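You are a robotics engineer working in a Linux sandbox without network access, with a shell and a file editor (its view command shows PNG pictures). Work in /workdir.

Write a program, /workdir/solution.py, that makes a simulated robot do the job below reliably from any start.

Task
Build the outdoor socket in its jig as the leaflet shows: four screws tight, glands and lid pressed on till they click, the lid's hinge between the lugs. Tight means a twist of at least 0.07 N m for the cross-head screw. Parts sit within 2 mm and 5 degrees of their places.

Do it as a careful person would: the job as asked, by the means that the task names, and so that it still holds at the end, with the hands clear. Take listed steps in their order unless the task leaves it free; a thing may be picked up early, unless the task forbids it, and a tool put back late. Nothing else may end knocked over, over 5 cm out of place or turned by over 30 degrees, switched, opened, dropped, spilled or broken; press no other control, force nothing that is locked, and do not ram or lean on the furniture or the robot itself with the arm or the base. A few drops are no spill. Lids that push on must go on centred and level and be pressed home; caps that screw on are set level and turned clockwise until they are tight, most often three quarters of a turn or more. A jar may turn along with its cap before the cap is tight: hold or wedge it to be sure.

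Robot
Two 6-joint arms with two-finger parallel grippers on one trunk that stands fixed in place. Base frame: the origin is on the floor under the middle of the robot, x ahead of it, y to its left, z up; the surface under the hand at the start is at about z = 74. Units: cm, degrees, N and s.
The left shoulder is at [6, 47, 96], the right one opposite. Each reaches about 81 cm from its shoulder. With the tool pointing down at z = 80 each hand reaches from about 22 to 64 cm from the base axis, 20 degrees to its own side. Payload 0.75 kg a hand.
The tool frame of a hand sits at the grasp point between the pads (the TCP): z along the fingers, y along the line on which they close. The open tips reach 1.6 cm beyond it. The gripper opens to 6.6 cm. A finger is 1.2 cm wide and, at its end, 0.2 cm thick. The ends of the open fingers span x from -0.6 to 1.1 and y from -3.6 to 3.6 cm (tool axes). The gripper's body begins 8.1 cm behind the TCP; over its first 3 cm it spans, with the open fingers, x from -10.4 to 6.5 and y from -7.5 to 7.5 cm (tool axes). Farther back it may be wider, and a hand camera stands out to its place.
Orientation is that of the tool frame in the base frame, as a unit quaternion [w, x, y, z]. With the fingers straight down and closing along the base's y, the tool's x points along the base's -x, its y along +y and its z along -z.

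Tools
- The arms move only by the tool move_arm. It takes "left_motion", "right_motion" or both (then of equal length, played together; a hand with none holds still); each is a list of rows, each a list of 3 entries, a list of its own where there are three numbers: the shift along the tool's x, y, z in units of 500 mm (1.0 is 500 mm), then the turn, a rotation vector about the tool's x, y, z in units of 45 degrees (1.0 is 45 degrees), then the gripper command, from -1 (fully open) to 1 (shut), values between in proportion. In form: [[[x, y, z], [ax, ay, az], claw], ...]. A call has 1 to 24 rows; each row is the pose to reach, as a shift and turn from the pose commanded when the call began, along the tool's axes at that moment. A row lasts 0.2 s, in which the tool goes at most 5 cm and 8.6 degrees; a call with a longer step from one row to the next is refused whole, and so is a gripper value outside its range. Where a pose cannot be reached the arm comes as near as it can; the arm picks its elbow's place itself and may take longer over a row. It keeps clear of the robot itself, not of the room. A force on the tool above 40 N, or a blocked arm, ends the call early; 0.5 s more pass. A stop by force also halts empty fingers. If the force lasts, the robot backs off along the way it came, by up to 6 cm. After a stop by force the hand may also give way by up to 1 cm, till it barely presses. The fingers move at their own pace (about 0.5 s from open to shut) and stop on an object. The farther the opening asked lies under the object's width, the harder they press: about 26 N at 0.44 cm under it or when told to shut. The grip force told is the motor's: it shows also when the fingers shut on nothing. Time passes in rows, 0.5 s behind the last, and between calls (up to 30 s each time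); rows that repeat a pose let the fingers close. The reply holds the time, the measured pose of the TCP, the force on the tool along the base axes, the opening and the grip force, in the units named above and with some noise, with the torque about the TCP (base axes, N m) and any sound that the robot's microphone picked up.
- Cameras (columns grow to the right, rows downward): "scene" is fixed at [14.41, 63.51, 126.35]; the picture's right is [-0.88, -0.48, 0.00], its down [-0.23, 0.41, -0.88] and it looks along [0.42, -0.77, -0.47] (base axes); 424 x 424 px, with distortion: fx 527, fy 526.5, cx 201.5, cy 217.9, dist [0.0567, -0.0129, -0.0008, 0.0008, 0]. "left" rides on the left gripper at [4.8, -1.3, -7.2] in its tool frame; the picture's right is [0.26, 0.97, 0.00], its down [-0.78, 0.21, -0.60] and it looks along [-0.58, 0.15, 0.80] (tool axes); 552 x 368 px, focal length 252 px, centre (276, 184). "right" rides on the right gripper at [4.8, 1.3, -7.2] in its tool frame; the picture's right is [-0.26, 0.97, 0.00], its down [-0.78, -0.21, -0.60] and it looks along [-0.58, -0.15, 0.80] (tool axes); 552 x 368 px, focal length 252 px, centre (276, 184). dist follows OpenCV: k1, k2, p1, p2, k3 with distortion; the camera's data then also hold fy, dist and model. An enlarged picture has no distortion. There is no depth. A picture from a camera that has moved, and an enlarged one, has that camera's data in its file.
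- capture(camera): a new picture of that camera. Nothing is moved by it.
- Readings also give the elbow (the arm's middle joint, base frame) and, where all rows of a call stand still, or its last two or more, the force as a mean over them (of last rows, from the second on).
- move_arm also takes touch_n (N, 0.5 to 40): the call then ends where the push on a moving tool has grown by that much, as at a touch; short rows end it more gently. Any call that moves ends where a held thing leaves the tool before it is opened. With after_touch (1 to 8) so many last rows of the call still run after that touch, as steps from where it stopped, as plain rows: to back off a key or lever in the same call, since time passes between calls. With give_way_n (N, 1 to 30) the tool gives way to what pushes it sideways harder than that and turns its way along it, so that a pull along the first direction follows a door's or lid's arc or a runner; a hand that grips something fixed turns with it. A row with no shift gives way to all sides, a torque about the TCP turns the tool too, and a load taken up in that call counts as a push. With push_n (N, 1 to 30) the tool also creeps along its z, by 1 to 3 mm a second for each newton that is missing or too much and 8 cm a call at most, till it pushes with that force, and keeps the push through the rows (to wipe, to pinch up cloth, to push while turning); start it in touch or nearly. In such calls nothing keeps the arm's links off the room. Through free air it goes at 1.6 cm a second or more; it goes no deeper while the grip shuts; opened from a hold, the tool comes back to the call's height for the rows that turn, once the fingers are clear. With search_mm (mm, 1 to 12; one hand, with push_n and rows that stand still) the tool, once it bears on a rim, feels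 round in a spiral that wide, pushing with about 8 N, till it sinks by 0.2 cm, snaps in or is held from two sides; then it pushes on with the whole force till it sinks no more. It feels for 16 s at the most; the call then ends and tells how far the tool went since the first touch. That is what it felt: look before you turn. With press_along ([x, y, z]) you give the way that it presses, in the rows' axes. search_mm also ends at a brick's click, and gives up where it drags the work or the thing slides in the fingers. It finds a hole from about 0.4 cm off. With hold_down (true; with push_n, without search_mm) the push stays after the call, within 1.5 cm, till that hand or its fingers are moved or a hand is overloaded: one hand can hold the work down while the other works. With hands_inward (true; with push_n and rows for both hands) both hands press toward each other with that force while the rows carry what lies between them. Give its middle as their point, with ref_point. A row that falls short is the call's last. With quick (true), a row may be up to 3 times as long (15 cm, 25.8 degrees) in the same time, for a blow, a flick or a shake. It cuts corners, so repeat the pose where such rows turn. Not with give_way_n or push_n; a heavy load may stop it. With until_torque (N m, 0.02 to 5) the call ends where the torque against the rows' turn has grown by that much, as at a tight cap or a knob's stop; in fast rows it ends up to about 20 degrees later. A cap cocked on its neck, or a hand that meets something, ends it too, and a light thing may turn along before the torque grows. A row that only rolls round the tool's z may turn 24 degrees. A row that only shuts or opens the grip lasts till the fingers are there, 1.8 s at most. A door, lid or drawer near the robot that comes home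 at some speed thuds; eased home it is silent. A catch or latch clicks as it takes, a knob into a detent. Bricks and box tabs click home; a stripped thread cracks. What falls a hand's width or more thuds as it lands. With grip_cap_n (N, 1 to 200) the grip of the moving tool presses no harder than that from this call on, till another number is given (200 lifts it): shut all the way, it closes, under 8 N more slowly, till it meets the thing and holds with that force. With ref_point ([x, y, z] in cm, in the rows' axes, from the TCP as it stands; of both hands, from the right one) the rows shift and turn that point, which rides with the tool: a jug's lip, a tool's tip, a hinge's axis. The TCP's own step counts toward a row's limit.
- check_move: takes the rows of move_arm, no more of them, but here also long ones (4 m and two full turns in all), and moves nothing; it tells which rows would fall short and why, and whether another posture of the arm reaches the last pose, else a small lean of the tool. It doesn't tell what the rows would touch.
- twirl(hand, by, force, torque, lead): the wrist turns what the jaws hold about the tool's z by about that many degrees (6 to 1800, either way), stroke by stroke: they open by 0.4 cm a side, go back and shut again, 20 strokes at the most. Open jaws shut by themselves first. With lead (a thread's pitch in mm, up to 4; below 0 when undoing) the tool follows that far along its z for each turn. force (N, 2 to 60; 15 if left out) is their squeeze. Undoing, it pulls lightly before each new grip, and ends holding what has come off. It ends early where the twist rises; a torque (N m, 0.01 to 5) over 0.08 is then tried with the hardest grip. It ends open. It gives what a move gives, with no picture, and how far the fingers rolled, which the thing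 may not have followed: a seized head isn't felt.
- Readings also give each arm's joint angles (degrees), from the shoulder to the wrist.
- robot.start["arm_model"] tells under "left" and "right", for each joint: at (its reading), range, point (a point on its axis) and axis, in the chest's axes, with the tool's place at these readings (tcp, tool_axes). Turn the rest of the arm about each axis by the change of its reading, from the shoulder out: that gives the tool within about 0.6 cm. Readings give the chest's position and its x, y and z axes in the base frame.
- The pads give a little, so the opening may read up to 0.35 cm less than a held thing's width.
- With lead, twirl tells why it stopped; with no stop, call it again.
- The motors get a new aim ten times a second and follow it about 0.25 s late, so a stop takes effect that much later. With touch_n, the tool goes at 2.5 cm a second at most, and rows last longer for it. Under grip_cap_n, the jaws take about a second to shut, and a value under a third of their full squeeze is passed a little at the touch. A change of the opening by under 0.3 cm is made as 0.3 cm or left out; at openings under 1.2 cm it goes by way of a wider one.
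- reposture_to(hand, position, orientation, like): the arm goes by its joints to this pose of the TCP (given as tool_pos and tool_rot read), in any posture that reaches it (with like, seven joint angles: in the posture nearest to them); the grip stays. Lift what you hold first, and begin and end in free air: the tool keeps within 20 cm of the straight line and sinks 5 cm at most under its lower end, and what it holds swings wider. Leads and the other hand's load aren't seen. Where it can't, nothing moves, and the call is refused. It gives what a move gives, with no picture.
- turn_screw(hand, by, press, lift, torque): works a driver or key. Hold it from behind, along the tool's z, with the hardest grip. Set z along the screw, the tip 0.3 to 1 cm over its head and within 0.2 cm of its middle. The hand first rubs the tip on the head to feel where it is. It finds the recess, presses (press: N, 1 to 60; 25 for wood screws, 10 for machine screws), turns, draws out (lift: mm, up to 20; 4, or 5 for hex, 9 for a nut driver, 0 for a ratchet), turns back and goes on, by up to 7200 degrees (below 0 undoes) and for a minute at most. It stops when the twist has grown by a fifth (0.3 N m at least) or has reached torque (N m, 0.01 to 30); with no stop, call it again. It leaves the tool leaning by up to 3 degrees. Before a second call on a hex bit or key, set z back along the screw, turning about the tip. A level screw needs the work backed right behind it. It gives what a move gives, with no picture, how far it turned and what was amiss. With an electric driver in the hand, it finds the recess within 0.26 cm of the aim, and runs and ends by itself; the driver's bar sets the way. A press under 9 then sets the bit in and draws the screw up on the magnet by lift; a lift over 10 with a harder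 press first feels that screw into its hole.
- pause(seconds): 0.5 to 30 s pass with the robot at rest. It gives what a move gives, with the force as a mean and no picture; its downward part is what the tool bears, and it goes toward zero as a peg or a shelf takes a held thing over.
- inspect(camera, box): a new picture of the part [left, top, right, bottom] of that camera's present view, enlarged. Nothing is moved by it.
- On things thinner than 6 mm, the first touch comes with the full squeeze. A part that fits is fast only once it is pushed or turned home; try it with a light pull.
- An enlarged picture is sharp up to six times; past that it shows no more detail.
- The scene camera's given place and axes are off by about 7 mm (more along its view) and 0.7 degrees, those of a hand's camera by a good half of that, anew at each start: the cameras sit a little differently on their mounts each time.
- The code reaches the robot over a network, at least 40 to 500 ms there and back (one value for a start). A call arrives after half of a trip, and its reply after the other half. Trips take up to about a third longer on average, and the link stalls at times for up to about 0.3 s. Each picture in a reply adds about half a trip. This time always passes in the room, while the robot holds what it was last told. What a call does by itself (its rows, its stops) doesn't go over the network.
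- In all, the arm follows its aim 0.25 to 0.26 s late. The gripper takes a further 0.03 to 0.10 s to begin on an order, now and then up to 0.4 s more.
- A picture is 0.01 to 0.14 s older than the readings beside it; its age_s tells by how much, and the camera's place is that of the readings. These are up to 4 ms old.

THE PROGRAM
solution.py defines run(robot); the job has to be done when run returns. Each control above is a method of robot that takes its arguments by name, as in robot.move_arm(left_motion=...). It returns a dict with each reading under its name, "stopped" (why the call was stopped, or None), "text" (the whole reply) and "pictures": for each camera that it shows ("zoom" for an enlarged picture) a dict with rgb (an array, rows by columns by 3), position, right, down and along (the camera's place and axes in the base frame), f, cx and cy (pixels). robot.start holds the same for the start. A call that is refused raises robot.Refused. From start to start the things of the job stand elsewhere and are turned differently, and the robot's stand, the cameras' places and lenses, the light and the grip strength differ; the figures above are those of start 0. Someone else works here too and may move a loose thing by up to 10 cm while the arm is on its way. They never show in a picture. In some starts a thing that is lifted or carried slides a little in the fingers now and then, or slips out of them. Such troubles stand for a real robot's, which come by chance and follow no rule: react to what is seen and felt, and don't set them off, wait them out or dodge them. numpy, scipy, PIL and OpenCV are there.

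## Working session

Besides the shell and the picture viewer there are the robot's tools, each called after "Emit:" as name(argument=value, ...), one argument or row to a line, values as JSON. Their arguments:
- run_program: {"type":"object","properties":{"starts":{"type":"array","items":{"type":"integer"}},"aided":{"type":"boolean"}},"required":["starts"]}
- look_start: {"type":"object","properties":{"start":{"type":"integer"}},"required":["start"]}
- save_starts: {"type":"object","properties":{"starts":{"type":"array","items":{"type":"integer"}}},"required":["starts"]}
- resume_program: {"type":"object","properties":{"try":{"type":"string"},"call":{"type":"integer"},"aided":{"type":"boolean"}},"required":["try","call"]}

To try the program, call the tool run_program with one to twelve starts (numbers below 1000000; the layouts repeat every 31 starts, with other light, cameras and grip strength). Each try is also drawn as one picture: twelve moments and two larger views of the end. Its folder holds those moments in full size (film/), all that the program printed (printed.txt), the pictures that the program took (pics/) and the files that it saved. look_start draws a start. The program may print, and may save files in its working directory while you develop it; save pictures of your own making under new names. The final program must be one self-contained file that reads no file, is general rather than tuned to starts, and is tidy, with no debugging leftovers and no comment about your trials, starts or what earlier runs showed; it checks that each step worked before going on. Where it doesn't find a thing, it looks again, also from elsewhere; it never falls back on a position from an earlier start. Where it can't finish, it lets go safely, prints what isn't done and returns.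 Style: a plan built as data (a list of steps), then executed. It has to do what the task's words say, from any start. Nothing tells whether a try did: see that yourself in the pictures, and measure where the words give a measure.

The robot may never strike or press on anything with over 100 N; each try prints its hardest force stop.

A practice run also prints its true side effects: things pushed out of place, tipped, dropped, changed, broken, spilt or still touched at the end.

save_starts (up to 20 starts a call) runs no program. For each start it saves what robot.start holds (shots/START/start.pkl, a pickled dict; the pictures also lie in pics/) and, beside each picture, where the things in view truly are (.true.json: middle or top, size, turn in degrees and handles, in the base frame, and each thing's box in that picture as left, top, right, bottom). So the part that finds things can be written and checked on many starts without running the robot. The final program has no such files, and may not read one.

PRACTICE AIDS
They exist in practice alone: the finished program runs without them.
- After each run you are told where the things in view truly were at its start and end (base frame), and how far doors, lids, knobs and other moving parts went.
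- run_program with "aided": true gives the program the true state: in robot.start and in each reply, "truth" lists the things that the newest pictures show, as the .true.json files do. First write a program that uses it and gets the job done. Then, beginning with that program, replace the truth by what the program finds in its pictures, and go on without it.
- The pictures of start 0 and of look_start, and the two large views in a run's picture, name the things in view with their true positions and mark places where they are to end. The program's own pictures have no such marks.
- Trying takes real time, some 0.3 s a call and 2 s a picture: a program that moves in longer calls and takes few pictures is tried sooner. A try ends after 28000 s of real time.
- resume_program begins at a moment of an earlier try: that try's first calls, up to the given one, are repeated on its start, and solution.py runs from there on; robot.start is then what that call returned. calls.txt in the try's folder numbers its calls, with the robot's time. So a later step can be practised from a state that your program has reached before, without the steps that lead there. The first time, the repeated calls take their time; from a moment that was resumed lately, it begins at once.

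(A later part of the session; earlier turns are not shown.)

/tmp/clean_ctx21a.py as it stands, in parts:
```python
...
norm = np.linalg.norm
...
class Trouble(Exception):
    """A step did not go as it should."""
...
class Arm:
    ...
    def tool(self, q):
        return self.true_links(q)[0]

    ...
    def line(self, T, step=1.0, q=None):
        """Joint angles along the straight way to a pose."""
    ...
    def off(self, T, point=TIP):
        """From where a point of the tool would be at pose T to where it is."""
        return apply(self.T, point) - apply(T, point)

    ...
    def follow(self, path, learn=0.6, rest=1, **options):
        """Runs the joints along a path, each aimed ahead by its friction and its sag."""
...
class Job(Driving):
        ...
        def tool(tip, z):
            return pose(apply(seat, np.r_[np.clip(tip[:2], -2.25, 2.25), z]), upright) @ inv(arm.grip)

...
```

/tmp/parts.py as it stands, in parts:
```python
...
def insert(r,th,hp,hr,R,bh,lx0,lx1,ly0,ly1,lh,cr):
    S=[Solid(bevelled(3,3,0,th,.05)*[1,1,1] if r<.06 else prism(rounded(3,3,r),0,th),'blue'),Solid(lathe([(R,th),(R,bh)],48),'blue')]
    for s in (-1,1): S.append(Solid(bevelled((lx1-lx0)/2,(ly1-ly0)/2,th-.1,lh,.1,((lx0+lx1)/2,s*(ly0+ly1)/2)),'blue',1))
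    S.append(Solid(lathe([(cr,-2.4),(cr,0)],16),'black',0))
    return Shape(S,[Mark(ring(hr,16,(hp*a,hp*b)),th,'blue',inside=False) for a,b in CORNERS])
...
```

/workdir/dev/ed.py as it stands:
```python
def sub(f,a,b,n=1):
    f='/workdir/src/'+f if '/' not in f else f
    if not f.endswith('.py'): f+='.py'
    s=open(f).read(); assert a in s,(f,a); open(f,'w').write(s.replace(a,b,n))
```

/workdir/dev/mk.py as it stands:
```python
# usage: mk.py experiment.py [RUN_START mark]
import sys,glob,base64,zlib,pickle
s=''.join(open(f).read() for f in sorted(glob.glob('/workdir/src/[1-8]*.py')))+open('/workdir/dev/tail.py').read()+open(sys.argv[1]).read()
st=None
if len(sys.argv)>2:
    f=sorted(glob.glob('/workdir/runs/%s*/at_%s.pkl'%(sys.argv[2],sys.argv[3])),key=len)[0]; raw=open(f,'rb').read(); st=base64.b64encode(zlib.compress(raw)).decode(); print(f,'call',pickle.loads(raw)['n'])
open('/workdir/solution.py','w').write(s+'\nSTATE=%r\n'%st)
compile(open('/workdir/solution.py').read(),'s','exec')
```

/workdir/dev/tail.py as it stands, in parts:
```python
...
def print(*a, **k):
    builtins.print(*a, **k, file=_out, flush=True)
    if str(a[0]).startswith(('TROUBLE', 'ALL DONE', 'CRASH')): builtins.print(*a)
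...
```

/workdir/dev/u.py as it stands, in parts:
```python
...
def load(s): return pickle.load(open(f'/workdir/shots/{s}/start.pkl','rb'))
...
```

```bash
cd /workdir && export OMP_NUM_THREADS=1 OPENBLAS_NUM_THREADS=1 && cat > /tmp/q.py <<'E'
import sys
sys.path.insert(0,'/workdir/dev')
import pickle, numpy as np
np.set_printoptions(suppress=True,precision=2,linewidth=200)
L=pickle.load(open('/workdir/runs/078_start287/log.pkl','rb'))
print(type(L), list(L)[:5] if isinstance(L,dict) else len(L))
for p in (60,64,65,70,71,72,73,74,75,78,80,84,90):
    e=L[p]
    tr=e['truth'] if isinstance(e,dict) else [x for x in e if isinstance(x,list)][0]
    print(p,[(t['name'],np.round(t['centre'],1).tolist(),t.get('tilt')) for t in tr if any(k in t['name'] for k in ('insert','gland','socket'))])
E
python3 /tmp/q.py; cat src/80_hands.py; ls runs/078_start287/pics | grep scene
```

```text
<class 'list'> 298
60 [('large socket box', [55.5, -9.9, 77.9], 0), ('large socket insert', [39.7, 8.9, 76.5], 66), ('large cable gland', [41.9, -23.3, 75.5], 0), ('large cable gland', [55.5, -13.2, 77.3], 90), ('large socket lid', [61.0, 19.2, 74.6], 0)]
64 [('large socket box', [55.5, -9.9, 77.9], 0), ('large socket insert', [39.7, 8.9, 76.5], 66), ('large cable gland', [29.0, -3.8, 78.0], 1), ('large cable gland', [55.5, -13.2, 77.3], 90), ('large socket lid', [61.0, 19.2, 74.6], 0)]
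65 [('large socket box', [55.5, -9.9, 77.9], 0), ('large socket insert', [39.7, 8.9, 76.5], 66), ('large cable gland', [29.0, -3.8, 78.0], 1), ('large cable gland', [55.5, -13.2, 77.3], 90), ('large socket lid', [61.0, 19.2, 74.6], 0)]
70 [('large socket box', [55.5, -9.9, 77.9], 0), ('large socket insert', [38.4, 15.2, 76.6], 68), ('large cable gland', [28.0, -2.5, 75.2], 0), ('large cable gland', [55.5, -13.2, 77.3], 90), ('large socket lid', [61.0, 19.2, 74.6], 0)]
71 [('large socket box', [55.5, -9.9, 77.9], 0), ('large socket insert', [38.4, 15.2, 76.6], 68), ('large cable gland', [27.5, -2.2, 75.2], 0), ('large cable gland', [55.5, -13.2, 77.3], 90), ('large socket lid', [61.0, 19.2, 74.6], 0)]
72 [('large socket box', [55.5, -9.9, 77.9], 0), ('large socket insert', [38.4, 15.2, 76.6], 68), ('large cable gland', [27.3, -2.1, 75.2], 0), ('large cable gland', [55.5, -13.2, 77.3], 90), ('large socket lid', [61.0, 19.2, 74.6], 0)]
73 [('large socket box', [55.5, -9.9, 77.9], 0), ('large socket insert', [38.4, 15.2, 76.6], 68), ('large cable gland', [27.3, -2.1, 75.2], 0), ('large cable gland', [55.5, -13.2, 77.3], 90), ('large socket lid', [61.0, 19.2, 74.6], 0)]
74 [('large socket box', [55.5, -9.9, 77.9], 0), ('large socket insert', [38.4, 15.2, 76.6], 68), ('large cable gland', [27.2, -2.1, 78.0], 0), ('large cable gland', [55.5, -13.2, 77.3], 90), ('large socket lid', [61.0, 19.2, 74.6], 0)]
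75 [('large socket box', [55.5, -9.9, 77.9], 0), ('large socket insert', [38.4, 15.2, 76.6], 68), ('large cable gland', [27.2, -2.1, 78.0], 0), ('large cable gland', [55.5, -13.2, 77.3], 90), ('large socket lid', [61.0, 19.2, 74.6], 0)]
78 [('large socket box', [55.5, -9.9, 77.9], 0), ('large socket insert', [38.4, 15.2, 76.6], 68), ('large cable gland', [55.4, -4.8, 77.3], 88), ('large cable gland', [55.5, -13.2, 77.3], 90), ('large socket lid', [61.0, 19.2, 74.6], 0), ('outdoor socket leaflet', [80.1, 8.5, 87.3], 0)]
80 [('large socket box', [55.5, -9.9, 77.9], 0), ('large socket insert', [38.4, 15.2, 76.6], 68), ('large cable gland', [55.4, -5.6, 77.4], 88), ('large cable gland', [55.5, -13.2, 77.3], 90), ('large socket lid', [61.0, 19.2, 74.6], 0)]
84 [('large socket box', [55.4, -10.0, 77.9], 0), ('large socket insert', [38.4, 15.2, 76.6], 68), ('large cable gland', [55.4, -6.7, 77.3], 90), ('large cable gland', [55.5, -13.3, 77.3], 90), ('large socket lid', [61.0, 19.2, 74.6], 0)]
90 [('large socket box', [55.4, -10.0, 77.9], 0), ('large socket insert', [27.8, 0.3, 76.6], 68), ('large cable gland', [55.4, -6.7, 77.3], 90), ('large cable gland', [55.5, -13.3, 77.3], 90), ('large socket lid', [61.0, 19.2, 74.6], 0)]

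# ---------------------------------------------------------------- picking up and setting down

class Hands(Eyes):
    """Picks parts up, and passes them from hand to hand or from grip to grip by way of the table."""

    def risk(self, arm, part, grip, T, obstacles, seated=False):
        """How awkward it is to hold a part at T, coming from above or along the seat's axis; inf if the arm cannot."""
        tool = T @ grip.T
        if tool[2, 2] > -0.15:
            return np.inf
        drop, lift = (T[:3, 2] * grip.drop, T[:3, 2] * part.lift) if seated else (0, Z * 3)
        opening = grip.loose if seated else grip.opening
        way = arm.through([pose(lift) @ tool, pose(drop) @ tool], spare=2.5)
        if way is None:
            return np.inf
        above, q = way
        balls = np.vstack([self.balls(arm, p, opening, False) for p in (q, above)])
        tips, body = (self.room(balls[which], obstacles, False) for which in (balls[:, 3] == 0, balls[:, 3] > 0))
        if tips < part.gap or body < 0 or balls[:, 2].min() < TABLE - 0.1 and part is not self.gasket:
            return np.inf
        cramp = min(arm.leeway(q), arm.leeway(above), 15)
        straight = min(abs(q[4]), abs(above[4]))
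        near = 0.3 / (min(tips, 2) - part.gap + 0.2) + 1 / (min(body, 2.5) + 0.3) - 0.35
        near += 2.5 * max(1.5 - self.room(balls[balls[:, 3] > 0], [t for t in obstacles if t is self.driver]), 0)
        stretch = max(45 - q[2], 0) / 20 + 250 / min(q[2], above[2]) ** 2
        return near + 3 / cramp + max(20 - straight, 0) / 10 + grip.cost / 2 + seated * (stretch + grip.drop_cost)

    def choices(self, part, ways, poses, seated=False):
        """For each arm and grip that can hold the part in one of these poses: the least risk, and that pose."""
        obstacles, found = self.placed(part), {}
        for arm, grip, T in itertools.product(self.arms, ways, poses):
            risk = self.risk(arm, part, grip, T, obstacles, seated)
            if risk < found.get((arm, grip), (np.inf,))[0]:
                found[arm, grip] = risk, T
        return found

    def relays(self, part, rests, away=0.0):
        """Poses on the table at free places that both hands reach, at least so far from where the part is."""
        def space(place):
            ball = np.array([[*place, TABLE + 5, 0]])
            return min([6.0] + [t.shape.distance(apply(inv(t.T), ball[:, :3] - Z * h))[0] - part.radius
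                                for t in self.placed(part) for h in (4.5, 2)])

        def rank(place):
            far = max(norm(arm.shoulder[:2] - place) for arm in self.arms)
            return max(far - 56, 0) + 2 * (6 - space(place)) + 0.05 * norm(part.T[:2, 3] - place)

        best = []
        for place in sorted(RELAYS, key=rank):
            apart = norm(part.T[:2, 3] - place) > away and all(norm(np.subtract(place, p)) > 5 for p in best)
            if apart and space(place) > 1.5:
                best.append(place)
        return [T for place in best[:4] for rest in rests
                for T in part.facings(flat(*place, TABLE) @ rest, 60 if part.round and rest[2, 2] > 0.9 else 15)]

    def first_move(self, part, starts, ends, relays):
        """The arm, the grip, the poses between which to move the part, and whether that is an end and no relay."""
        def cheapest(options, poses, bound):
            """The best of these ways to hold the part that also works in one of the poses."""
            found = (bound,)
            for (arm, grip), (risk, T) in options:
                for place in poses if risk + grip.cost / 2 + 0.35 < found[0] else ():
                    if not grip.rough or place[2, :3] @ T[2, :3] > 0.85:
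                        found = min(found, (risk + self.risk(arm, part, grip, place, obstacles), arm, grip, T, place),
                                    key=lambda f: f[0])
            return found

        obstacles = self.placed(part)
        best = min(((risk + ends[key][0], *key, T, ends[key][1], True)
                    for key, (risk, T) in starts.items() if key in ends), key=lambda move: move[0], default=(np.inf,))
        starts, ends = (sorted(options.items(), key=lambda option: option[1][0]) for options in (starts, ends))
        for relay in relays if starts and ends else ():
            poses = part.alike(relay)[::2 if part.round else 1]
            onward = cheapest(ends, poses, best[0] - starts[0][1][0] - 0.5)
            there = cheapest(starts, poses, best[0] - onward[0] - 0.2) if len(onward) > 1 else ()
            if len(there) > 1:
                best = (there[0] + onward[0] + 0.2, *there[1:], False)
        return best[1:]

    def plan(self, part, aside=False, goals=()):
        """The next move with a part: the arm, the grip, the pose to bring it to, and whether that is the last move.

        None if there is no way.  The part is to go to its seat, or to one of the `goals`, or `aside` on the table.
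        """
        toppled = part.up[2] < (0.5 if part.round else -0.5)
        pinches = [grip for waist in part.waists[:1 + toppled] for grip in part.pinches(waist)]
        starts = {**self.choices(part, part.grips, part.alike(part.T)), **self.choices(part, pinches, [part.T])}
        seats = part.alike(self.jig.T @ part.seat)[:None if part.round else 1]
        ends = self.choices(part, part.grips, goals or seats, not goals)
        upright = [rest for rest in part.rests if rest[2, 2] > 0.9]
        present = max(part.rests, key=lambda rest: max(T[2, :3] @ part.up for T in part.alike(rest)))
        same = [present] if part.tumbled else []
        better = [rest for rest in part.rests if 0.5 < rest[2, 2] - part.up[2] < 1.6]
        if aside:
            ends = {(arm, copy.copy(grip)): end for (arm, grip), end in ends.items()}
        move = self.first_move(part, starts, ends, self.relays(part, upright + same, 12 * aside))
        last = bool(move) and move[-1]
        if not move and starts and ends and better:
            poses = [T for relay in self.relays(part, better)[::2] for T in part.alike(relay)[::1 + 3 * part.round]]
            ends = self.choices(part, [grip for grip in pinches if not grip.rough], poses)
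            move = self.first_move(part, starts, ends, self.relays(part, same))
        if not move:
            return None
        arm, grip, start, goal, _ = move
        grip.cost += 0.3                       # so that another one gets its turn if this one fails
        grip = copy.copy(grip)
        grip.T = inv(part.T) @ start @ grip.T
        return arm, grip, goal @ inv(start) @ part.T, last

    def carrier(self, part):
        """The stand if the part is on it, else the part itself."""
        return self.stand if any(held is part for held, _ in self.stand.holds) else part

    def detach(self, part):
        """Notes that a part no longer goes with any other thing."""
        for thing in self.things:
            thing.hold([h for h in thing.holds if thing is not part and h[0] is not part])

    def pick(self, arm, part, grip):
        """Takes hold of a part and lifts it.  Gives False if it lies elsewhere than was thought."""
        def above(height):
            """The tool's pose on its way in, where the fingers' ends are so far over the part's top."""
            T = part.T @ grip.T
            return T @ pose(Z * (height + part.heights.max() - apply(T, TIP)[2]) / T[2, 2])

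        before, onward = part.T, [part.T @ grip.T, pose(Z * 3) @ part.T @ grip.T]
        self.open_hand(arm, grip.opening)
        self.travel(arm, onward[1] if arm.through([above(2.5), *onward]) is None else above(2.5), *onward)
        carrier = self.carrier(part)
        if not self.locate(arm, carrier, 1.0, 8):
            carrier.lose()
            return False
        if carrier is not part and not self.locate(arm, part, 0.4, 8):
            if part.fallen:
                self.detach(part)
            self.carrier(part).lose()
            return False
        moved = untwist(inv(before) @ part.T)
        risk = self.risk(arm, part, grip, part.T, self.placed(part))
        if norm(moved[:3]) > 2.5 or norm(moved[3:]) > 20 or risk == np.inf:
            return False
        for _ in range(4):
            arm.go(above(0.6), rest=2)
            if not self.locate(arm, part, 0.1):
                part.losses += 1
                return False
            if norm(arm.off(above(0.6))) < 0.3:
                break
        goal = part.T @ grip.T
        floor = part.heights.min() if part.tumbled else TABLE
        dig = floor - apply(goal, hand_cloud(grip.opening, arm.sign)[:, :3])[:, 2].min()
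        within = min(0.15, (grip.opening - grip.width) / 4)
        if dig > -0.3 * part.tumbled:
            arm.settle(pose(Z * (dig + 0.3)) @ goal, within=within, depth=0.15)
            arm.feel(pose(Z * dig) @ goal, -Z, 0.6, step=0.12)
        else:
            if within < 0.12:
                arm.settle(above(0.3), goal[:3, 2], within=within)
            arm.settle(goal, goal[:3, 2], within=0.15, depth=0.1, tries=8)
        tool = arm.T
        arm.jaws(0, part.squeeze)
        if not grip.least < arm.width < grip.width + 0.3:
            arm.jaws(grip.opening)
            arm.go(above(2))
            part.fallen = True
            return False
        arm.held, arm.grip, arm.grasped, part.losses, part.patch = part, inv(tool) @ part.T, arm.width, 0, None
        arm.grip[1, 3] = inv(grip.T)[1, 3]
        self.detach(part)
        seat = self.jig.T @ part.seat
        arm.go(pose((seat[:3, 2] if norm((part.T - seat)[:3, 3]) < 2 else Z) * 3) @ arm.T, step=0.6, rest=2)
        arm.lifted = arm.q
        if not grip.rough:
            self.regard(arm, 0.15, 2)
        return True

    def release(self, arm, opening):
        part, arm.held = arm.held, None
        part.T = arm.T @ arm.grip
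        arm.jaws(opening)
        return part

    def set_down(self, arm, grip, T):
        """Sets the held part on the table."""
        part = arm.held
        self.travel(arm, pose(Z * 3) @ T @ inv(arm.grip), T @ inv(arm.grip))
        if not grip.rough:
            self.regard(arm)
        tool = T @ inv(arm.grip)
        arm.go(pose(Z * 1.0) @ tool, step=0.5)
        arm.feel(tool, -Z, 1.2, apply(arm.grip, part.shape.centre))
        arm.push([np.zeros(3)])
        self.release(arm, grip.opening)
        part.T, part.fallen = levelled(pose(np.r_[part.T[:2, 3], T[2, 3]], part.T), T[2, :3]), True
        part.askew = part.tumbled
        arm.go(pose(Z * 3.5) @ arm.T, rest=2)
        if not self.locate(arm, part, 0.8, 48 if grip.rough else 8):
            part.lose()

    def put_down(self, arm):
        """Sets the held part on the table in the easiest way that there is."""
        part, grip = arm.held, copy.copy(self.errand[1])
        part.T, grip.T = arm.T @ arm.grip, inv(arm.grip)
        obstacles = self.placed(part)
        for rests in (part.rests, [pose(Z * 0.8) @ part.resting(rotvec(part.T))]):     # or else as it hangs
            poses = [T for relay in self.relays(part, rests) for T in part.alike(relay)[::1 + part.round]]
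            risks = [self.risk(arm, part, grip, T, obstacles) + 3 * (1 - T[2, 2]) for T in poses]
            if min(risks, default=np.inf) < np.inf:
                self.set_down(arm, grip, poses[np.argmin(risks)])
                return
000_scene.json
000_scene.png
050_scene.json
050_scene.png
080_scene.json
080_scene.png
138_scene.json
138_scene.png
192_scene.json
192_scene.png
247_scene.json
247_scene.png
248_scene.json
248_scene.png
273_scene.json
273_scene.png
308_scene.json
308_scene.png
327_scene.json
327_scene.png
373_scene.json
373_scene.png
403_scene.json
403_scene.png
456_scene.json
456_scene.png
488_scene.json
488_scene.png
537_scene.json
537_scene.png
597_scene.json
597_scene.png
646_scene.json
646_scene.png
697_scene.json
697_scene.png
887_scene.json
887_scene.png
922_scene.json
922_scene.png
```

```bash
cd /workdir && export OMP_NUM_THREADS=1 OPENBLAS_NUM_THREADS=1 && grep -l "force on the tool passed" runs/07[2-8]_*/dev.txt; grep -h "TROUBLE" runs/07[2-8]_*/dev.txt | sed 's/TROUBLE in [0-9]* //' | cut -c1-130 | sed 's/.* : //' | sort | uniq -c | sort -rn; grep -n "settle" dev/tail.py; cat dev/full.py; cat src/90_run.py src/88_plan.py
```

```text
runs/077_start278/dev.txt
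runs/078_start287/dev.txt
     15 the gasket slipped out of the fingers
      7 the box slipped out of the fingers
      6 the right arm does not reach where it should
      5 the right gland slipped out of the fingers
      5 the insert slipped out of the fingers
      4 screw 2 does not go into its hole
      3 there is no room to move the screw 1 to
      3 the terminal strip slipped out of the fingers
      3 the screw 1 does not sit right
      2 the screw 2 does not sit right
      2 the screw 1 slipped out of the fingers
      2 the right arm was stopped on its way: stopped in row 4 (right hand): the force on the tool passed its 
      2 screw 4 did not run in tight
      2 screw 3 did not run in tight
      2 could not find the insert
      1 there is no room to move the screw 4 to
      1 the screw 4 slipped out of the fingers
      1 the screw 4 does not sit right
      1 the screw 3 slipped out of the fingers
      1 the screw 3 does not sit right
      1 the screw 2 slipped out of the fingers
      1 the right arm was stopped: stopped in row 6 (right hand): the force on the tool passed its limit at 49
      1 the right arm was stopped on its way: stopped in row 8 (right hand): the force on the tool passed its 
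      1 the right arm was stopped on its way: stopped in row 6 (right hand): the force on the tool passed its 
      1 the right arm was stopped on its way: stopped in row 18 (right hand): the force on the tool passed its
      1 the right arm fell short of a pose
      1 the left gland did not click
      1 the left arm was stopped: stopped in row 8 (left hand): the force on the tool passed its limit at 41 N (
      1 the left arm fell short of a pose
      1 the jig does not show
      1 screw 4 does not go into its hole
      1 screw 1 does not go into its hole
      1 screw 1 did not run in tight
      1 no hand gets at screw 1
      1 could not find the screw 4
      1 could not find the screw 1
      1 TROUBLE: gave up
      1 TROUBLE: capped in 9
      1 TROUBLE: capped in 12
      1 TROUBLE: capped in 10
51:traced(Arm, 'settle', lambda s, r, T, *a, **k: (s.off(T), rotvec(s.T @ inv(T))))
def experiment(b):
    import time,traceback
    for k,(task,step,*args) in enumerate(make_plan(b)):
        if k<(b.extra or 0): continue
        b.extra=k; mark(b,'s%d'%k); print('STEP',k,task); t0=time.process_time()
        for attempt in range(7):
            try: step(*args); break
            except (Trouble,b.robot.Refused) as e: print('TROUBLE in',k,task,':',e)
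        else: b.give_up(); return
        print('CPU %.0f'%(time.process_time()-t0))
    print('ALL DONE')


def attempt(job, task, step, arguments):
    """Does a step, and again if it goes wrong.  Tells whether it worked in the end."""
    for _ in range(7):
        try:
            step(*arguments)
            return True
        except (Trouble, job.robot.Refused) as trouble:
            print('Trying to %s: %s' % (task, trouble))
    return False


def run(robot):
    job = Job(robot)
    plan = make_plan(job)
    for number, (task, step, *arguments) in enumerate(plan):
        if not attempt(job, task, step, arguments):
            job.give_up()
            print('Not done: ' + '; '.join(left[0] for left in plan[number:]))
            return
    print('The socket is built.')


# ---------------------------------------------------------------- the plan

def make_plan(job):
    """The steps in the leaflet's order: what each is for, its method and that method's arguments."""
    return [
        ('see how the cameras sit', job.calibrate_cameras),
        ('find the jig and see how the arms read', job.calibrate_arms),
        ('find the parts and the driver', job.survey),
        ('set the box into the jig', job.fit, job.box, job.seat_box),
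        ('lay the terminal strip into its pocket', job.place_strip),
        *[('press in the ' + gland.name, job.press_in, gland) for gland in job.glands],
        ('lay the gasket on the box', job.fit, job.gasket, job.seat_gasket),
        ('set the insert on the gasket', job.fit, job.insert, job.seat_insert),
        *[('stand %s in its hole' % screw.name, job.fit, screw, job.seat_screw) for screw in job.screws],
        *[('drive %s tight' % job.screws[k].name, job.drive, job.screws[k]) for k in (0, 3, 1, 2)],
        ('put the driver back', job.stow_driver),
        ('press the lid on', job.fit, job.lid, job.seat_lid),
        ('take the hands clear', job.clear_hands),
    ]
```

```bash
cd /workdir && cat src/60_cell.py
```

```text
# ---------------------------------------------------------------- the bench

LEANS = (0, 8, 15, 22, 29, 36, 44, 52)
RELAYS = [(x, y) for x in (29, 32, 35, 38, 41, 44) for y in range(-18, 19, 3)]     # places that both hands reach
SURE = 0.62      # share of its outline that a thing must show


class Thing:
    """Something on the bench.  `height` is that of its origin where it is first found.

    It looks the same again after a turn by `period`; 0 stands for any turn.
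    `tumbles` are the turns into the poses in which it may lie after a fall; `sunk` are poses in a hole of the stand.
    `patch` is where the fixed camera last saw it.
    """

    def __init__(self, name, shape, height, colour=None, period=360, tumbles=()):
        self.name, self.shape, self.height = name, shape, height
        self.colour, self.period = colour, period
        self.radius = norm(shape.points - shape.centre, axis=1).max()
        self.T = self.last_seen = self.patch = None
        self.fixed = self.fallen = self.askew = False
        self.pad, self.focus, self.sunk = 0.0, shape.points, []
        self.clarity, self.losses = SURE, 0
        self.hold([])
        self.skin = np.vstack([np.linspace(s.a, s.b, 9).reshape(-1, 3) for s in shape.solids])
        self.spots = self.skin[np.unique((self.skin / min(1.5, self.radius / 2)).round(), axis=0, return_index=True)[1]]
        self.rests = [self.resting(turn) for turn in tumbles]

    def resting(self, turn):
        """Its pose when it is turned so and lies on the ground with its middle over the origin."""
        R = rot(turn)
        return pose(-np.r_[R[:2] @ self.shape.centre, (self.shape.points @ R[2]).min()], R)

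    @property
    def sure(self):
        """The share of its outline that it must show: less each time that it is lost."""
        return max(self.clarity * 0.85 ** self.losses, 0.32)

    @property
    def middle(self):
        return apply(self.T, self.shape.centre)

    @property
    def up(self):
        """The vertical in the thing's own axes."""
        return self.T[2, :3]

    @property
    def tumbled(self):
        return self.up[2] < 0.9

    @property
    def heights(self):
        return apply(self.T, self.shape.points)[:, 2]

    def spun(self, T, angles):
        """The pose T turned about the vertical through the thing's middle."""
        return [T @ pose(self.shape.centre, rot(T[2, :3] * a)) @ pose(-self.shape.centre) for a in angles]

    def facings(self, T, step):
        """The pose T turned about the vertical in all the ways that look different."""
        return self.spun(T, np.arange(0, (self.period or 1) if abs(T[2, 2]) > 0.9 else 360, step))

    def hold(self, pairs):
        """Notes the things that come with this one, each with its place; it is known by their looks too."""
        self.holds = pairs
        self.look = Shape(self.shape.solids + [s.moved(place) for t, place in pairs for s in t.shape.solids],
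                          self.shape.marks + [m.moved(place) for t, place in pairs for m in t.shape.marks])

    def put(self, T):
        """Notes where the thing lies, and with it all that comes with it."""
        self.T = T
        for thing, place in self.holds:
            thing.T = None if T is None else T @ place

    def lose(self, fallen=False):
        self.last_seen, self.fixed, self.patch = np.r_[self.middle[:2], TABLE + 1], False, None
        self.fallen |= fallen and bool(self.rests)
        self.losses += 1
        self.put(None)


class Grip:
    """A way to hold a part: the fingers' ends meet it at height z, `ahead` and `aside` of its axis.

    The fingers come with `opening`.  At the seat they let go with `loose`, from `drop` above it.
    In a `rough` grip the part may turn till it is `least` wide.
    """

    def __init__(self, width, opening, z, heading, lean, flipped, ahead, aside, cost):
        R = pointing(heading, lean) @ rot(Z * 180 * flipped)
        self.T = pose(rot(Z * heading) @ (ahead, aside, z) - R @ TIP, R)
        self.width, self.opening, self.flipped = width, opening, flipped
        self.loose, self.drop, self.drop_cost = opening, 0.0, 0.0
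        self.least, self.rough = max(width - 0.5, width / 2), False
        self.cost = cost + lean / 60 + 0.12 * ahead


def grips(width, opening, z, headings, leans, aheads=(0,), asides=(0,), plain=0.0, cost=0.0):
    """All of these grips.  `plain` is the further cost of a hand whose camera is on the robot's side."""
    return [Grip(width, opening, z, heading, lean, flipped, ahead, aside, cost + (not flipped) * plain)
            for heading in headings for lean in leans for flipped in (True, False) for ahead in aheads
            for aside in asides if ahead <= lean / 9]


def past(solids, ways):
    """The grips whose fingers keep off these solids of the part while they shut."""
    shape = Shape(solids)
    return [g for g in ways if all(shape.distance(apply(g.T, hand_cloud(opening, 1)[:, :3])).min() > 0.3
                                   for opening in (g.width, (g.width + g.opening) / 2, g.opening))]


class Part(Thing):
    """A part of the socket.  `seat` is its place in the jig; it comes there along its axis from `lift` away.

    `waists` are heights on its axis about which it may be pinched from any side, the second when it has toppled.
    """

    def __init__(self, name, shape, height, colour, period, tumbles, seat, lift, ways, waists, squeeze=200, gap=0.15):
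        super().__init__(name, shape, height, colour, period, tumbles)
        self.seat, self.lift, self.grips, self.waists, self.squeeze, self.gap = seat, lift, ways, waists, squeeze, gap
        self.round = shape in (GLAND, SCREW)
        self.misfit = (0.2, 0.25, 3.0)         # how far it may seem off its seat: across, in height and turned
        self.span = 6.0                        # a pinch wider than this is a poor hold
        self.chance = np.random.default_rng(0)

    def alike(self, T):
        """The poses that are as good as T."""
        return [T @ turned(Z * a) for a in np.arange(0, 360, 7.5 if self.round else self.period)]

    def ease(self, play, drops=(0.0,), gap=0.12, cost=0.0):
        """Has the fingers open by no more than `play` at the seat, and stop where they are still `gap` off the box."""
        for grip in self.grips:
            grip.loose = grip.width + play
            cloud = apply(grip.T, np.vstack([hand_cloud(w, 1)[:, :3] for w in (grip.width, grip.loose)]))
            grip.drop = next((d for d in drops if BOX.distance(apply(self.seat, cloud + Z * d)).min() > gap), drops[-1])
            grip.drop_cost = cost * (grip.drop ** 2 - drops[0] ** 2)

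    def pinches(self, waist):
        """Grips on whatever stands out most at a waist as the part lies now.  They only serve to move it."""
        axis = min(self.T[:3, :3].T, key=lambda a: abs(a[2]))
        frame = inv(self.T) @ flat(*apply(self.T, Z * waist), math.degrees(math.atan2(axis[1], axis[0])))
        points, found = apply(inv(frame), self.skin), []
        for lean, flipped in itertools.product(LEANS[::2] + LEANS[-1:], (True, False)):
            z, ahead, sides = max(points[:, 2].min() + 0.1 + lean / 130, -0.15), min(lean / 80, 0.4), []
            for heading in range(0, 360, 15):
                x, y, depth = apply(inv(Grip(0, 0, z, heading, lean, flipped, ahead, 0, 0).T), points).T
                back = TIP[2] - depth
                caught = (back > -0.08) & (x > -0.25 - 0.36 * back) & (x < 1.0 + 0.205 * back)
                sides.append([(y * s * (-1) ** flipped - 0.1 * np.maximum(back, 0))[caught].max() for s in (1, -1)])
            widths = np.sum(sides, 1)
            for k in np.nonzero(widths < OPEN - 0.22)[0]:
                aside = (sides[k][0] - sides[k][1]) / 2
                grip = Grip(widths[k], min(widths[k] + 1.2, OPEN), z, 15 * k, lean, flipped, ahead, aside, 1)
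                grip.T = frame @ grip.T
                grip.rough = bool(k % 6 or widths[k] > min(widths[k - 1], widths[k + 1]) + 0.05)
                if grip.rough or self.round:
                    grip.least = max(widths.min() - 1.5, 0.2)
                    grip.cost += grip.rough + 0.7 * (widths[k] - widths.min())
                grip.cost += 4 * max(widths[k] - self.span, 0)
                grip.cost += self.chance.uniform(0, 0.5)       # so that others get their turn
                found.append(grip)
        return found


@functools.lru_cache(maxsize=32)
def hand_cloud(opening, sign):
    """Balls (x, y, z, radius) that cover the gripper, in the tool's frame."""
    balls = []
    for back in np.r_[0:4.6:0.3, 5, 5.8, 7]:
        xs = np.linspace(max(-0.11 - 0.36 * back, -2.8), 0.86 + 0.205 * back + 0.8 * (back > 4.6), 3)
        ys = np.linspace(min(0.1 * back, 0.6), min(0.23 + 0.432 * back, 2.7), 2 + (back > 1.5))
        balls += [(x, s * (opening / 2 + y), 1.6 - back, 0) for x in xs for s in (-1, 1) for y in ys]
    balls += [(x, y, z, 0.8) for x in (-1.6, 2.4) for y in np.linspace(-7, 7, 11) for z in (-7.4, -8.8)]
    balls += [(x, y, z, 1.0)
              for x, z in ((-6, -8.9), (-7.9, -8.9), (-9.7, -8.9), (-10.6, -10.6), (-10, -12.8), (-7, -12.8))
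              for y in (-2, 0, 2)]
    balls += [(-1, 0, z, 4.2) for z in (-11.5, -14.5, -17.5, -20)] + [(5, 1.3 * sign, -7.7, 2.0)]
    return np.array(balls)


class Bench:
    """The two arms among the things, and how they get about without touching any."""

    def __init__(self, robot):
        self.robot = robot
        self.left, self.right = self.arms = Arm(robot, 'left'), Arm(robot, 'right')
        sides, around = (0, 90, 180, 270), range(0, 360, 10)
        faces = [0 * X, 90 * X, 90 * Y, 180 * X]
        self.jig = Thing('jig', JIG, PLATE, 'dark', 90)
        self.stand = Thing('stand', STAND, TABLE + 1.3, 'brown')
        self.driver = Thing('electric driver', DRIVER, TABLE + 0.6, 'blue')
        self.driver.pad, self.driver.lift = 0.4, BORE_DEPTH + 1
        self.driver.focus = DRIVER.points[DRIVER.points[:, 2] < 12]
        self.block = Thing('tool block', BLOCK, TABLE + 7)
        self.bore = Thing('hole in the tool block', BORE, TABLE + 7, period=0)
        self.hole = Thing('screw hole', SCREW_HOLE, PLATE + FLANGE, period=0)
        self.rest = Thing('gasket rest', REST, TABLE + 1.3)
        self.rest.pad = 0.15
        self.box = Part('box', BOX, TABLE, 'white', 180, faces, np.eye(4), 7.2,
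                        grips(6.0, OPEN, 3.9, sides, LEANS, (0, 0.8), plain=0.6) +
                        grips(6.0, OPEN, 4.3, sides, (29, 33, 36, 40), (0.8, 1.2), plain=0.6, cost=0.5),
                        (3.8, 1.2), gap=0.1)
        self.strip = Part('terminal strip', STRIP, TABLE, 'white', 180, faces, pose(Z * 0.3), 6.5,
                          grips(1.5, 2.8, 1.17, (0, 180), LEANS + (12, 18, 25), (0, 0.7, 1.0, 1.3), plain=0.3) +
                          grips(3.4, 4.6, 0.6, (90, 270), LEANS, cost=1.0), (0.9,), gap=0.0)
        nut = [g for z, cost in ((0.6, 0), (0.72, 0.6), (0.84, 1.6))
               for g in grips(2.28, 3.0, z, (0,), (30, 37, 44, 51, 58, 64), (0.13,), cost=cost)]
        self.glands = [Part(side + ' gland', GLAND, TABLE + 1.3, 'white', 60, np.outer((0, 69, 91, 136, 180), X),
                            pose((0, 3 * s, GLAND_HEIGHT), rot(X * -90 * s)), 2.2, nut, (0.6,), gap=0.05)
                       for side, s in (('right', -1), ('left', 1))]
        self.gasket = Part('gasket', GASKET, TABLE + 1.3, 'dark', 90, faces[:1], pose(Z * BOX_HEIGHT), 2.5,
                           grips(0.42, 1.5, -0.15, sides, LEANS, asides=(-2.8, 2.8), plain=0.3), (), 10)
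        self.insert = Part('insert', INSERT, TABLE + 2.9, 'blue', 360,
                           [0 * X, 71 * X, -71 * X, 71 * Y, -71 * Y, 180 * X], pose(Z * (BOX_HEIGHT + 0.2)), 4.8,
                           past(INSERT.solids[-2:], grips(4.62, 5.8, 0.75, around, LEANS, plain=0.3)), (1.0, -0.7))
        self.lid = Part('lid', LID, TABLE, 'blue', 360, [0 * X, 180 * X, 70 * Y, -70 * Y], pose(Z * FLANGE), 3.0,
                        past(LID.solids[1:], grips(5.3, OPEN, 0.35, around, LEANS, plain=0.3)), (0.55,), gap=0.0)
        head = [g for z, cost in ((-0.4, 0), (-0.3, 0.8))
                for g in grips(0.9, 1.6, z, (0,), LEANS[1:], cost=cost) if not g.flipped]
        self.screws = [Part('screw %d' % (k + 1), SCREW, TABLE + 2.2, 'white', 0, [81 * X],
                            pose((HOLE * sx, HOLE * sy, FLANGE + 0.8)), 2.6, head, (-0.3, -1.4), gap=0.02)
                       for k, (sx, sy) in enumerate([(1, 1), (1, -1), (-1, 1), (-1, -1)])]
        self.strip.ease(0.45, np.arange(0.65, 4, 0.05), 0.1, cost=2)
        self.gasket.ease(1.0, np.arange(0.2, 1, 0.05), cost=8)
        self.glands[0].ease(0.35)
        self.screws[0].ease(0.4, (0.4,))
        self.driver.clarity, self.hole.clarity, self.strip.misfit = 0.5, 0.55, (0.25, 0.2, 4)
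        self.lid.span, self.lid.misfit = 5.4, (0.25, 0.4, 9)
        for screw in self.screws:
            screw.clarity, screw.misfit = 0.4, (0.25, 0.3, 20)
        self.stand.hold([(t, pose(p)) for t, p in zip(self.glands + self.screws, GLAND_PLACES + SCREW_PLACES)])
        for part, place in self.stand.holds:
            part.sunk = [pose(Z * place[2, 3])]
        self.driver.hold([(self.block, pose(Z * BORE_DEPTH))])
        self.bore.holds = [(self.block, np.eye(4))]
        self.gasket.hold([(self.rest, np.eye(4))])
        self.things = [self.jig, self.stand, self.driver, self.box, self.insert, self.lid, self.gasket, self.strip,
                       *self.glands, *self.screws, self.block, self.rest]

    def other(self, arm):
        return self.left if arm is self.right else self.right

    def holder(self, thing):
        return next((arm for arm in self.arms if arm.held is thing), None)

    def placed(self, *but):
        """The things that are known to lie somewhere."""
        return [t for t in self.things if t.T is not None and t not in but and not self.holder(t)]

    @staticmethod
    def balls(arm, q, opening, carried=True):
        T, (_, _, elbow, wrist, _, _), _ = arm.true_links(q)
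        cloud = hand_cloud(round(opening, 1), arm.sign)
        parts = [np.c_[apply(T, cloud[:, :3]), cloud[:, 3]], np.c_[np.linspace(wrist, elbow, 7)[1:], np.full(6, 4.5)]]
        if carried and arm.held:
            parts.append(np.c_[apply(T @ arm.grip, arm.held.spots), np.full(len(arm.held.spots), 0.3)])
        return np.vstack(parts)

    @staticmethod
    def room(balls, obstacles, tips=True):
        """The least gap between the balls and the table, the back of the bench, the trunk or an obstacle."""
        P, r = balls[:, :3], balls[:, 3]
        low = P[:, 2] - TABLE - r + (not tips) * (r == 0) * 5
        back, trunk = BACK + 0.3 * (P[:, 2] - TABLE) - P[:, 0] - r, (P[:, ::2] - TRUNK).max(1) - r
        gap = min(low.min(), back.min(), trunk.min(), 5.0)
        for thing in obstacles:
            near = norm(P - thing.middle, axis=1) < thing.radius + thing.pad + r + max(gap, 0)
            if near.any():
                gap = min(gap, (thing.shape.distance(apply(inv(thing.T), P[near])) - r[near]).min() - thing.pad)
        return gap

    def crowding(self, arm, path, margin, limit):
        """By how much the arm comes nearer to anything than `margin` (less at both ends); counted up to `limit`."""
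        obstacles = self.placed()
        other = self.other(arm)
        theirs = cKDTree(self.balls(other, other.q, other.width)[:, :3])

        def gap(q):
            balls = self.balls(arm, q, arm.width)
            return min(self.room(balls, obstacles), (theirs.query(balls[::4, :3])[0] - balls[::4, 3]).min() - 6)

        ends = [(q, gap(q)) for q in (path[0], path[-1])]
        worst = 0.0
        for q in path[1:-1:3] + path[2:-1:3] + path[3:-1:3]:
            worst = max(worst, min([margin] + [g - 0.25 + 0.08 * np.abs(q - end).max() for end, g in ends]) - gap(q))
            if worst > limit:
                break
        return worst

    @staticmethod
    def leg(start, end):
        """Joint angles from one posture to another.  The forearm does not roll while the wrist is nearly straight."""
        count = int(np.abs((end - start) * (1, 1, 0.7, 0.4, 0.4, 0.3)).max() / 1.6) + 1
        path = np.linspace(start, end, count + 1)[1:]
        share = np.cumsum(np.clip(np.abs(path[:, 4]) - 12, 0.01, 12))
        path[:, 3::2] = start[3::2] + np.outer(share / share[-1], (end - start)[3::2])
        return list(path)

    def paths(self, arm, goal, margin):
        """Paths of joint angles to a posture: those with room to spare, and after them the least narrow ones."""
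        narrow, limit = [], 0.5
        for route in self.routes(arm, goal):
            if any(q is None for q in route):
                continue
            path = [arm.q]
            for q in route:
                path += self.leg(path[-1], q)
            lack = self.crowding(arm, path, margin, limit)
            if lack == 0:
                yield path
            elif lack < limit:
                narrow, limit = [path] + narrow, lack
        yield from narrow

    def exits(self, arm, q):
        """Postures a short straight way off this one, first those that have most room on the way."""
        T, obstacles, found = arm.tool(q), self.placed(), []
        compass = unit(np.array([w for w in itertools.product((0, -1, 1), (0, -1, 1), (1, 0)) if any(w)]))
        for way in [-T[:3, 2], *compass]:
            stops = [(arm.solve if way[2] < 1 else arm.nearest)(pose(way * d) @ T, q) for d in (0.6, 1.2, 2.5, 4)]
            if all(p is not None and np.abs(p - q).max() < 45 for p in stops):
                gaps = [min(self.room(self.balls(arm, p, arm.width), obstacles), 2.5) for p in stops]
                found.append((np.dot(gaps, (4, 2, 1, 1)) + 0.3 * way[2], stops[-1]))
        return [p for _, p in sorted(found, key=lambda f: -f[0])] or [q]

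    def routes(self, arm, goal):
        """Ways to a posture, the plainest first: each is a list of postures to pass."""
        def raised(q, reach):
            T = arm.tool(q)
            inward = unit((arm.shoulder - T[:3, 3]) * (1, 1, 0))
            return arm.solve(pose((Z * draw.uniform(0, 1) + inward * draw.uniform(0, 0.7)) * reach) @ T, q)

        yield [goal]
        ends, draw = [self.exits(arm, q) for q in (arm.q, goal)], np.random.default_rng(0)
        yield [ends[0][0], ends[1][0], goal]
        for k in range(400):
            first, last = (exits[min(draw.geometric(0.5), len(exits)) - 1] for exits in ends)
            middle = [raised(q, min(4 + k / 3, 22)) for q in (first, last)]
            if k > 50 and k % 2:
                via = (first + last) / 2 + draw.normal(size=6) * (15, 15, 15, 35, 25, 35) - (0, 18, 0, 0, 0, 0)
                middle.insert(1, np.clip(via, JOINT_LOW + 5, JOINT_HIGH - 5))
            yield [first, *middle, last, goal]

    def travel(self, arm, T, *onward, margin=2.0):
        """Takes the hand through free air to a posture, or to a pose from which it can go `onward` to others."""
        way = [T] if np.ndim(T) == 1 else arm.through([T, *onward])
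        if way is None:
            raise Trouble('the %s arm does not reach where it should' % arm.side)
        other = self.other(arm)
        passed = np.linspace(arm.T, arm.tool(way[0]), 6)[1:, :3, 3]
        if norm(passed - other.T[:3, 3], axis=1).min() < 32 and not other.held:
            self.park(other)
        self.transit(arm, way[0], margin)

    def transit(self, arm, goal, margin):
        for path in itertools.islice(self.paths(arm, goal, margin), 12):
            if arm.allowed(path[1:]):
                stopped = arm.follow(path[1:2] + path[2:-3:2] + path[max(len(path) - 3, 2):], rest=2)
                if stopped:
                    raise Trouble('the %s arm was stopped on its way: %s' % (arm.side, stopped))
                return
        raise Trouble('there is no free way for the %s arm' % arm.side)

    def open_hand(self, arm, opening):
        """Sets the opening of an empty hand, after backing off from whatever its fingers would meet."""
        for _ in range(3):
            if self.room(self.balls(arm, arm.q, opening), self.placed()) < 0.3:
                arm.follow(self.leg(arm.q, self.exits(arm, arm.q)[0]), rest=2)
        arm.jaws(opening)

    def park(self, arm):
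        T = pose((28, -30 * arm.sign, 106), pointing(20 * arm.sign, 5))
        if norm(arm.off(T)) > 4:
            self.transit(arm, arm.solve(T), 2.0)
```

```bash
cd /workdir && export OMP_NUM_THREADS=1 OPENBLAS_NUM_THREADS=1 && cp -r src /tmp/src_ctx22a && cat dev/ed.py && python3 - <<'E'
import sys
sys.path.insert(0,'dev')
from ed import sub
sub('50_arm','''        for attempt in range(tries):
            lead = self.line(self.tool(q + back))
            stopped = self.follow(lead + [q + back * k for k in (1, 0.65, 0.35, 0.15, 0)],
                                  learn=max(0.8 / (1 + attempt / 2), 0.3), rest=2)
            if stopped:
                raise Trouble('the %s arm was stopped: %s' % (self.side, stopped))
''','''        sag, forces = self.sag.copy(), []
        for attempt in range(tries):
            lead = self.line(self.tool(q + back))
            stopped = self.follow(lead + [q + back * k for k in (1, 0.65, 0.35, 0.15, 0)],
                                  learn=max(0.8 / (1 + attempt / 2), 0.3), rest=2)
            forces.append(self.force)
            if attempt > 1: print('   bearing', attempt, (forces[-1] - forces[0]).round(1), self.off(T, point).round(2), (self.sag - sag).round(2))  # DEV
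            if stopped or norm(forces[-1] - forces[0]) > 22:
                self.sag = sag
                self.follow([q + back], learn=0)
                raise Trouble('the %s hand has met something' % self.side)
''')
E
python3 dev/mk.py dev/full.py
```

```text
def sub(f,a,b,n=1):
    f='/workdir/src/'+f if '/' not in f else f
    if not f.endswith('.py'): f+='.py'
    s=open(f).read(); assert a in s,(f,a); open(f,'w').write(s.replace(a,b,n))
```

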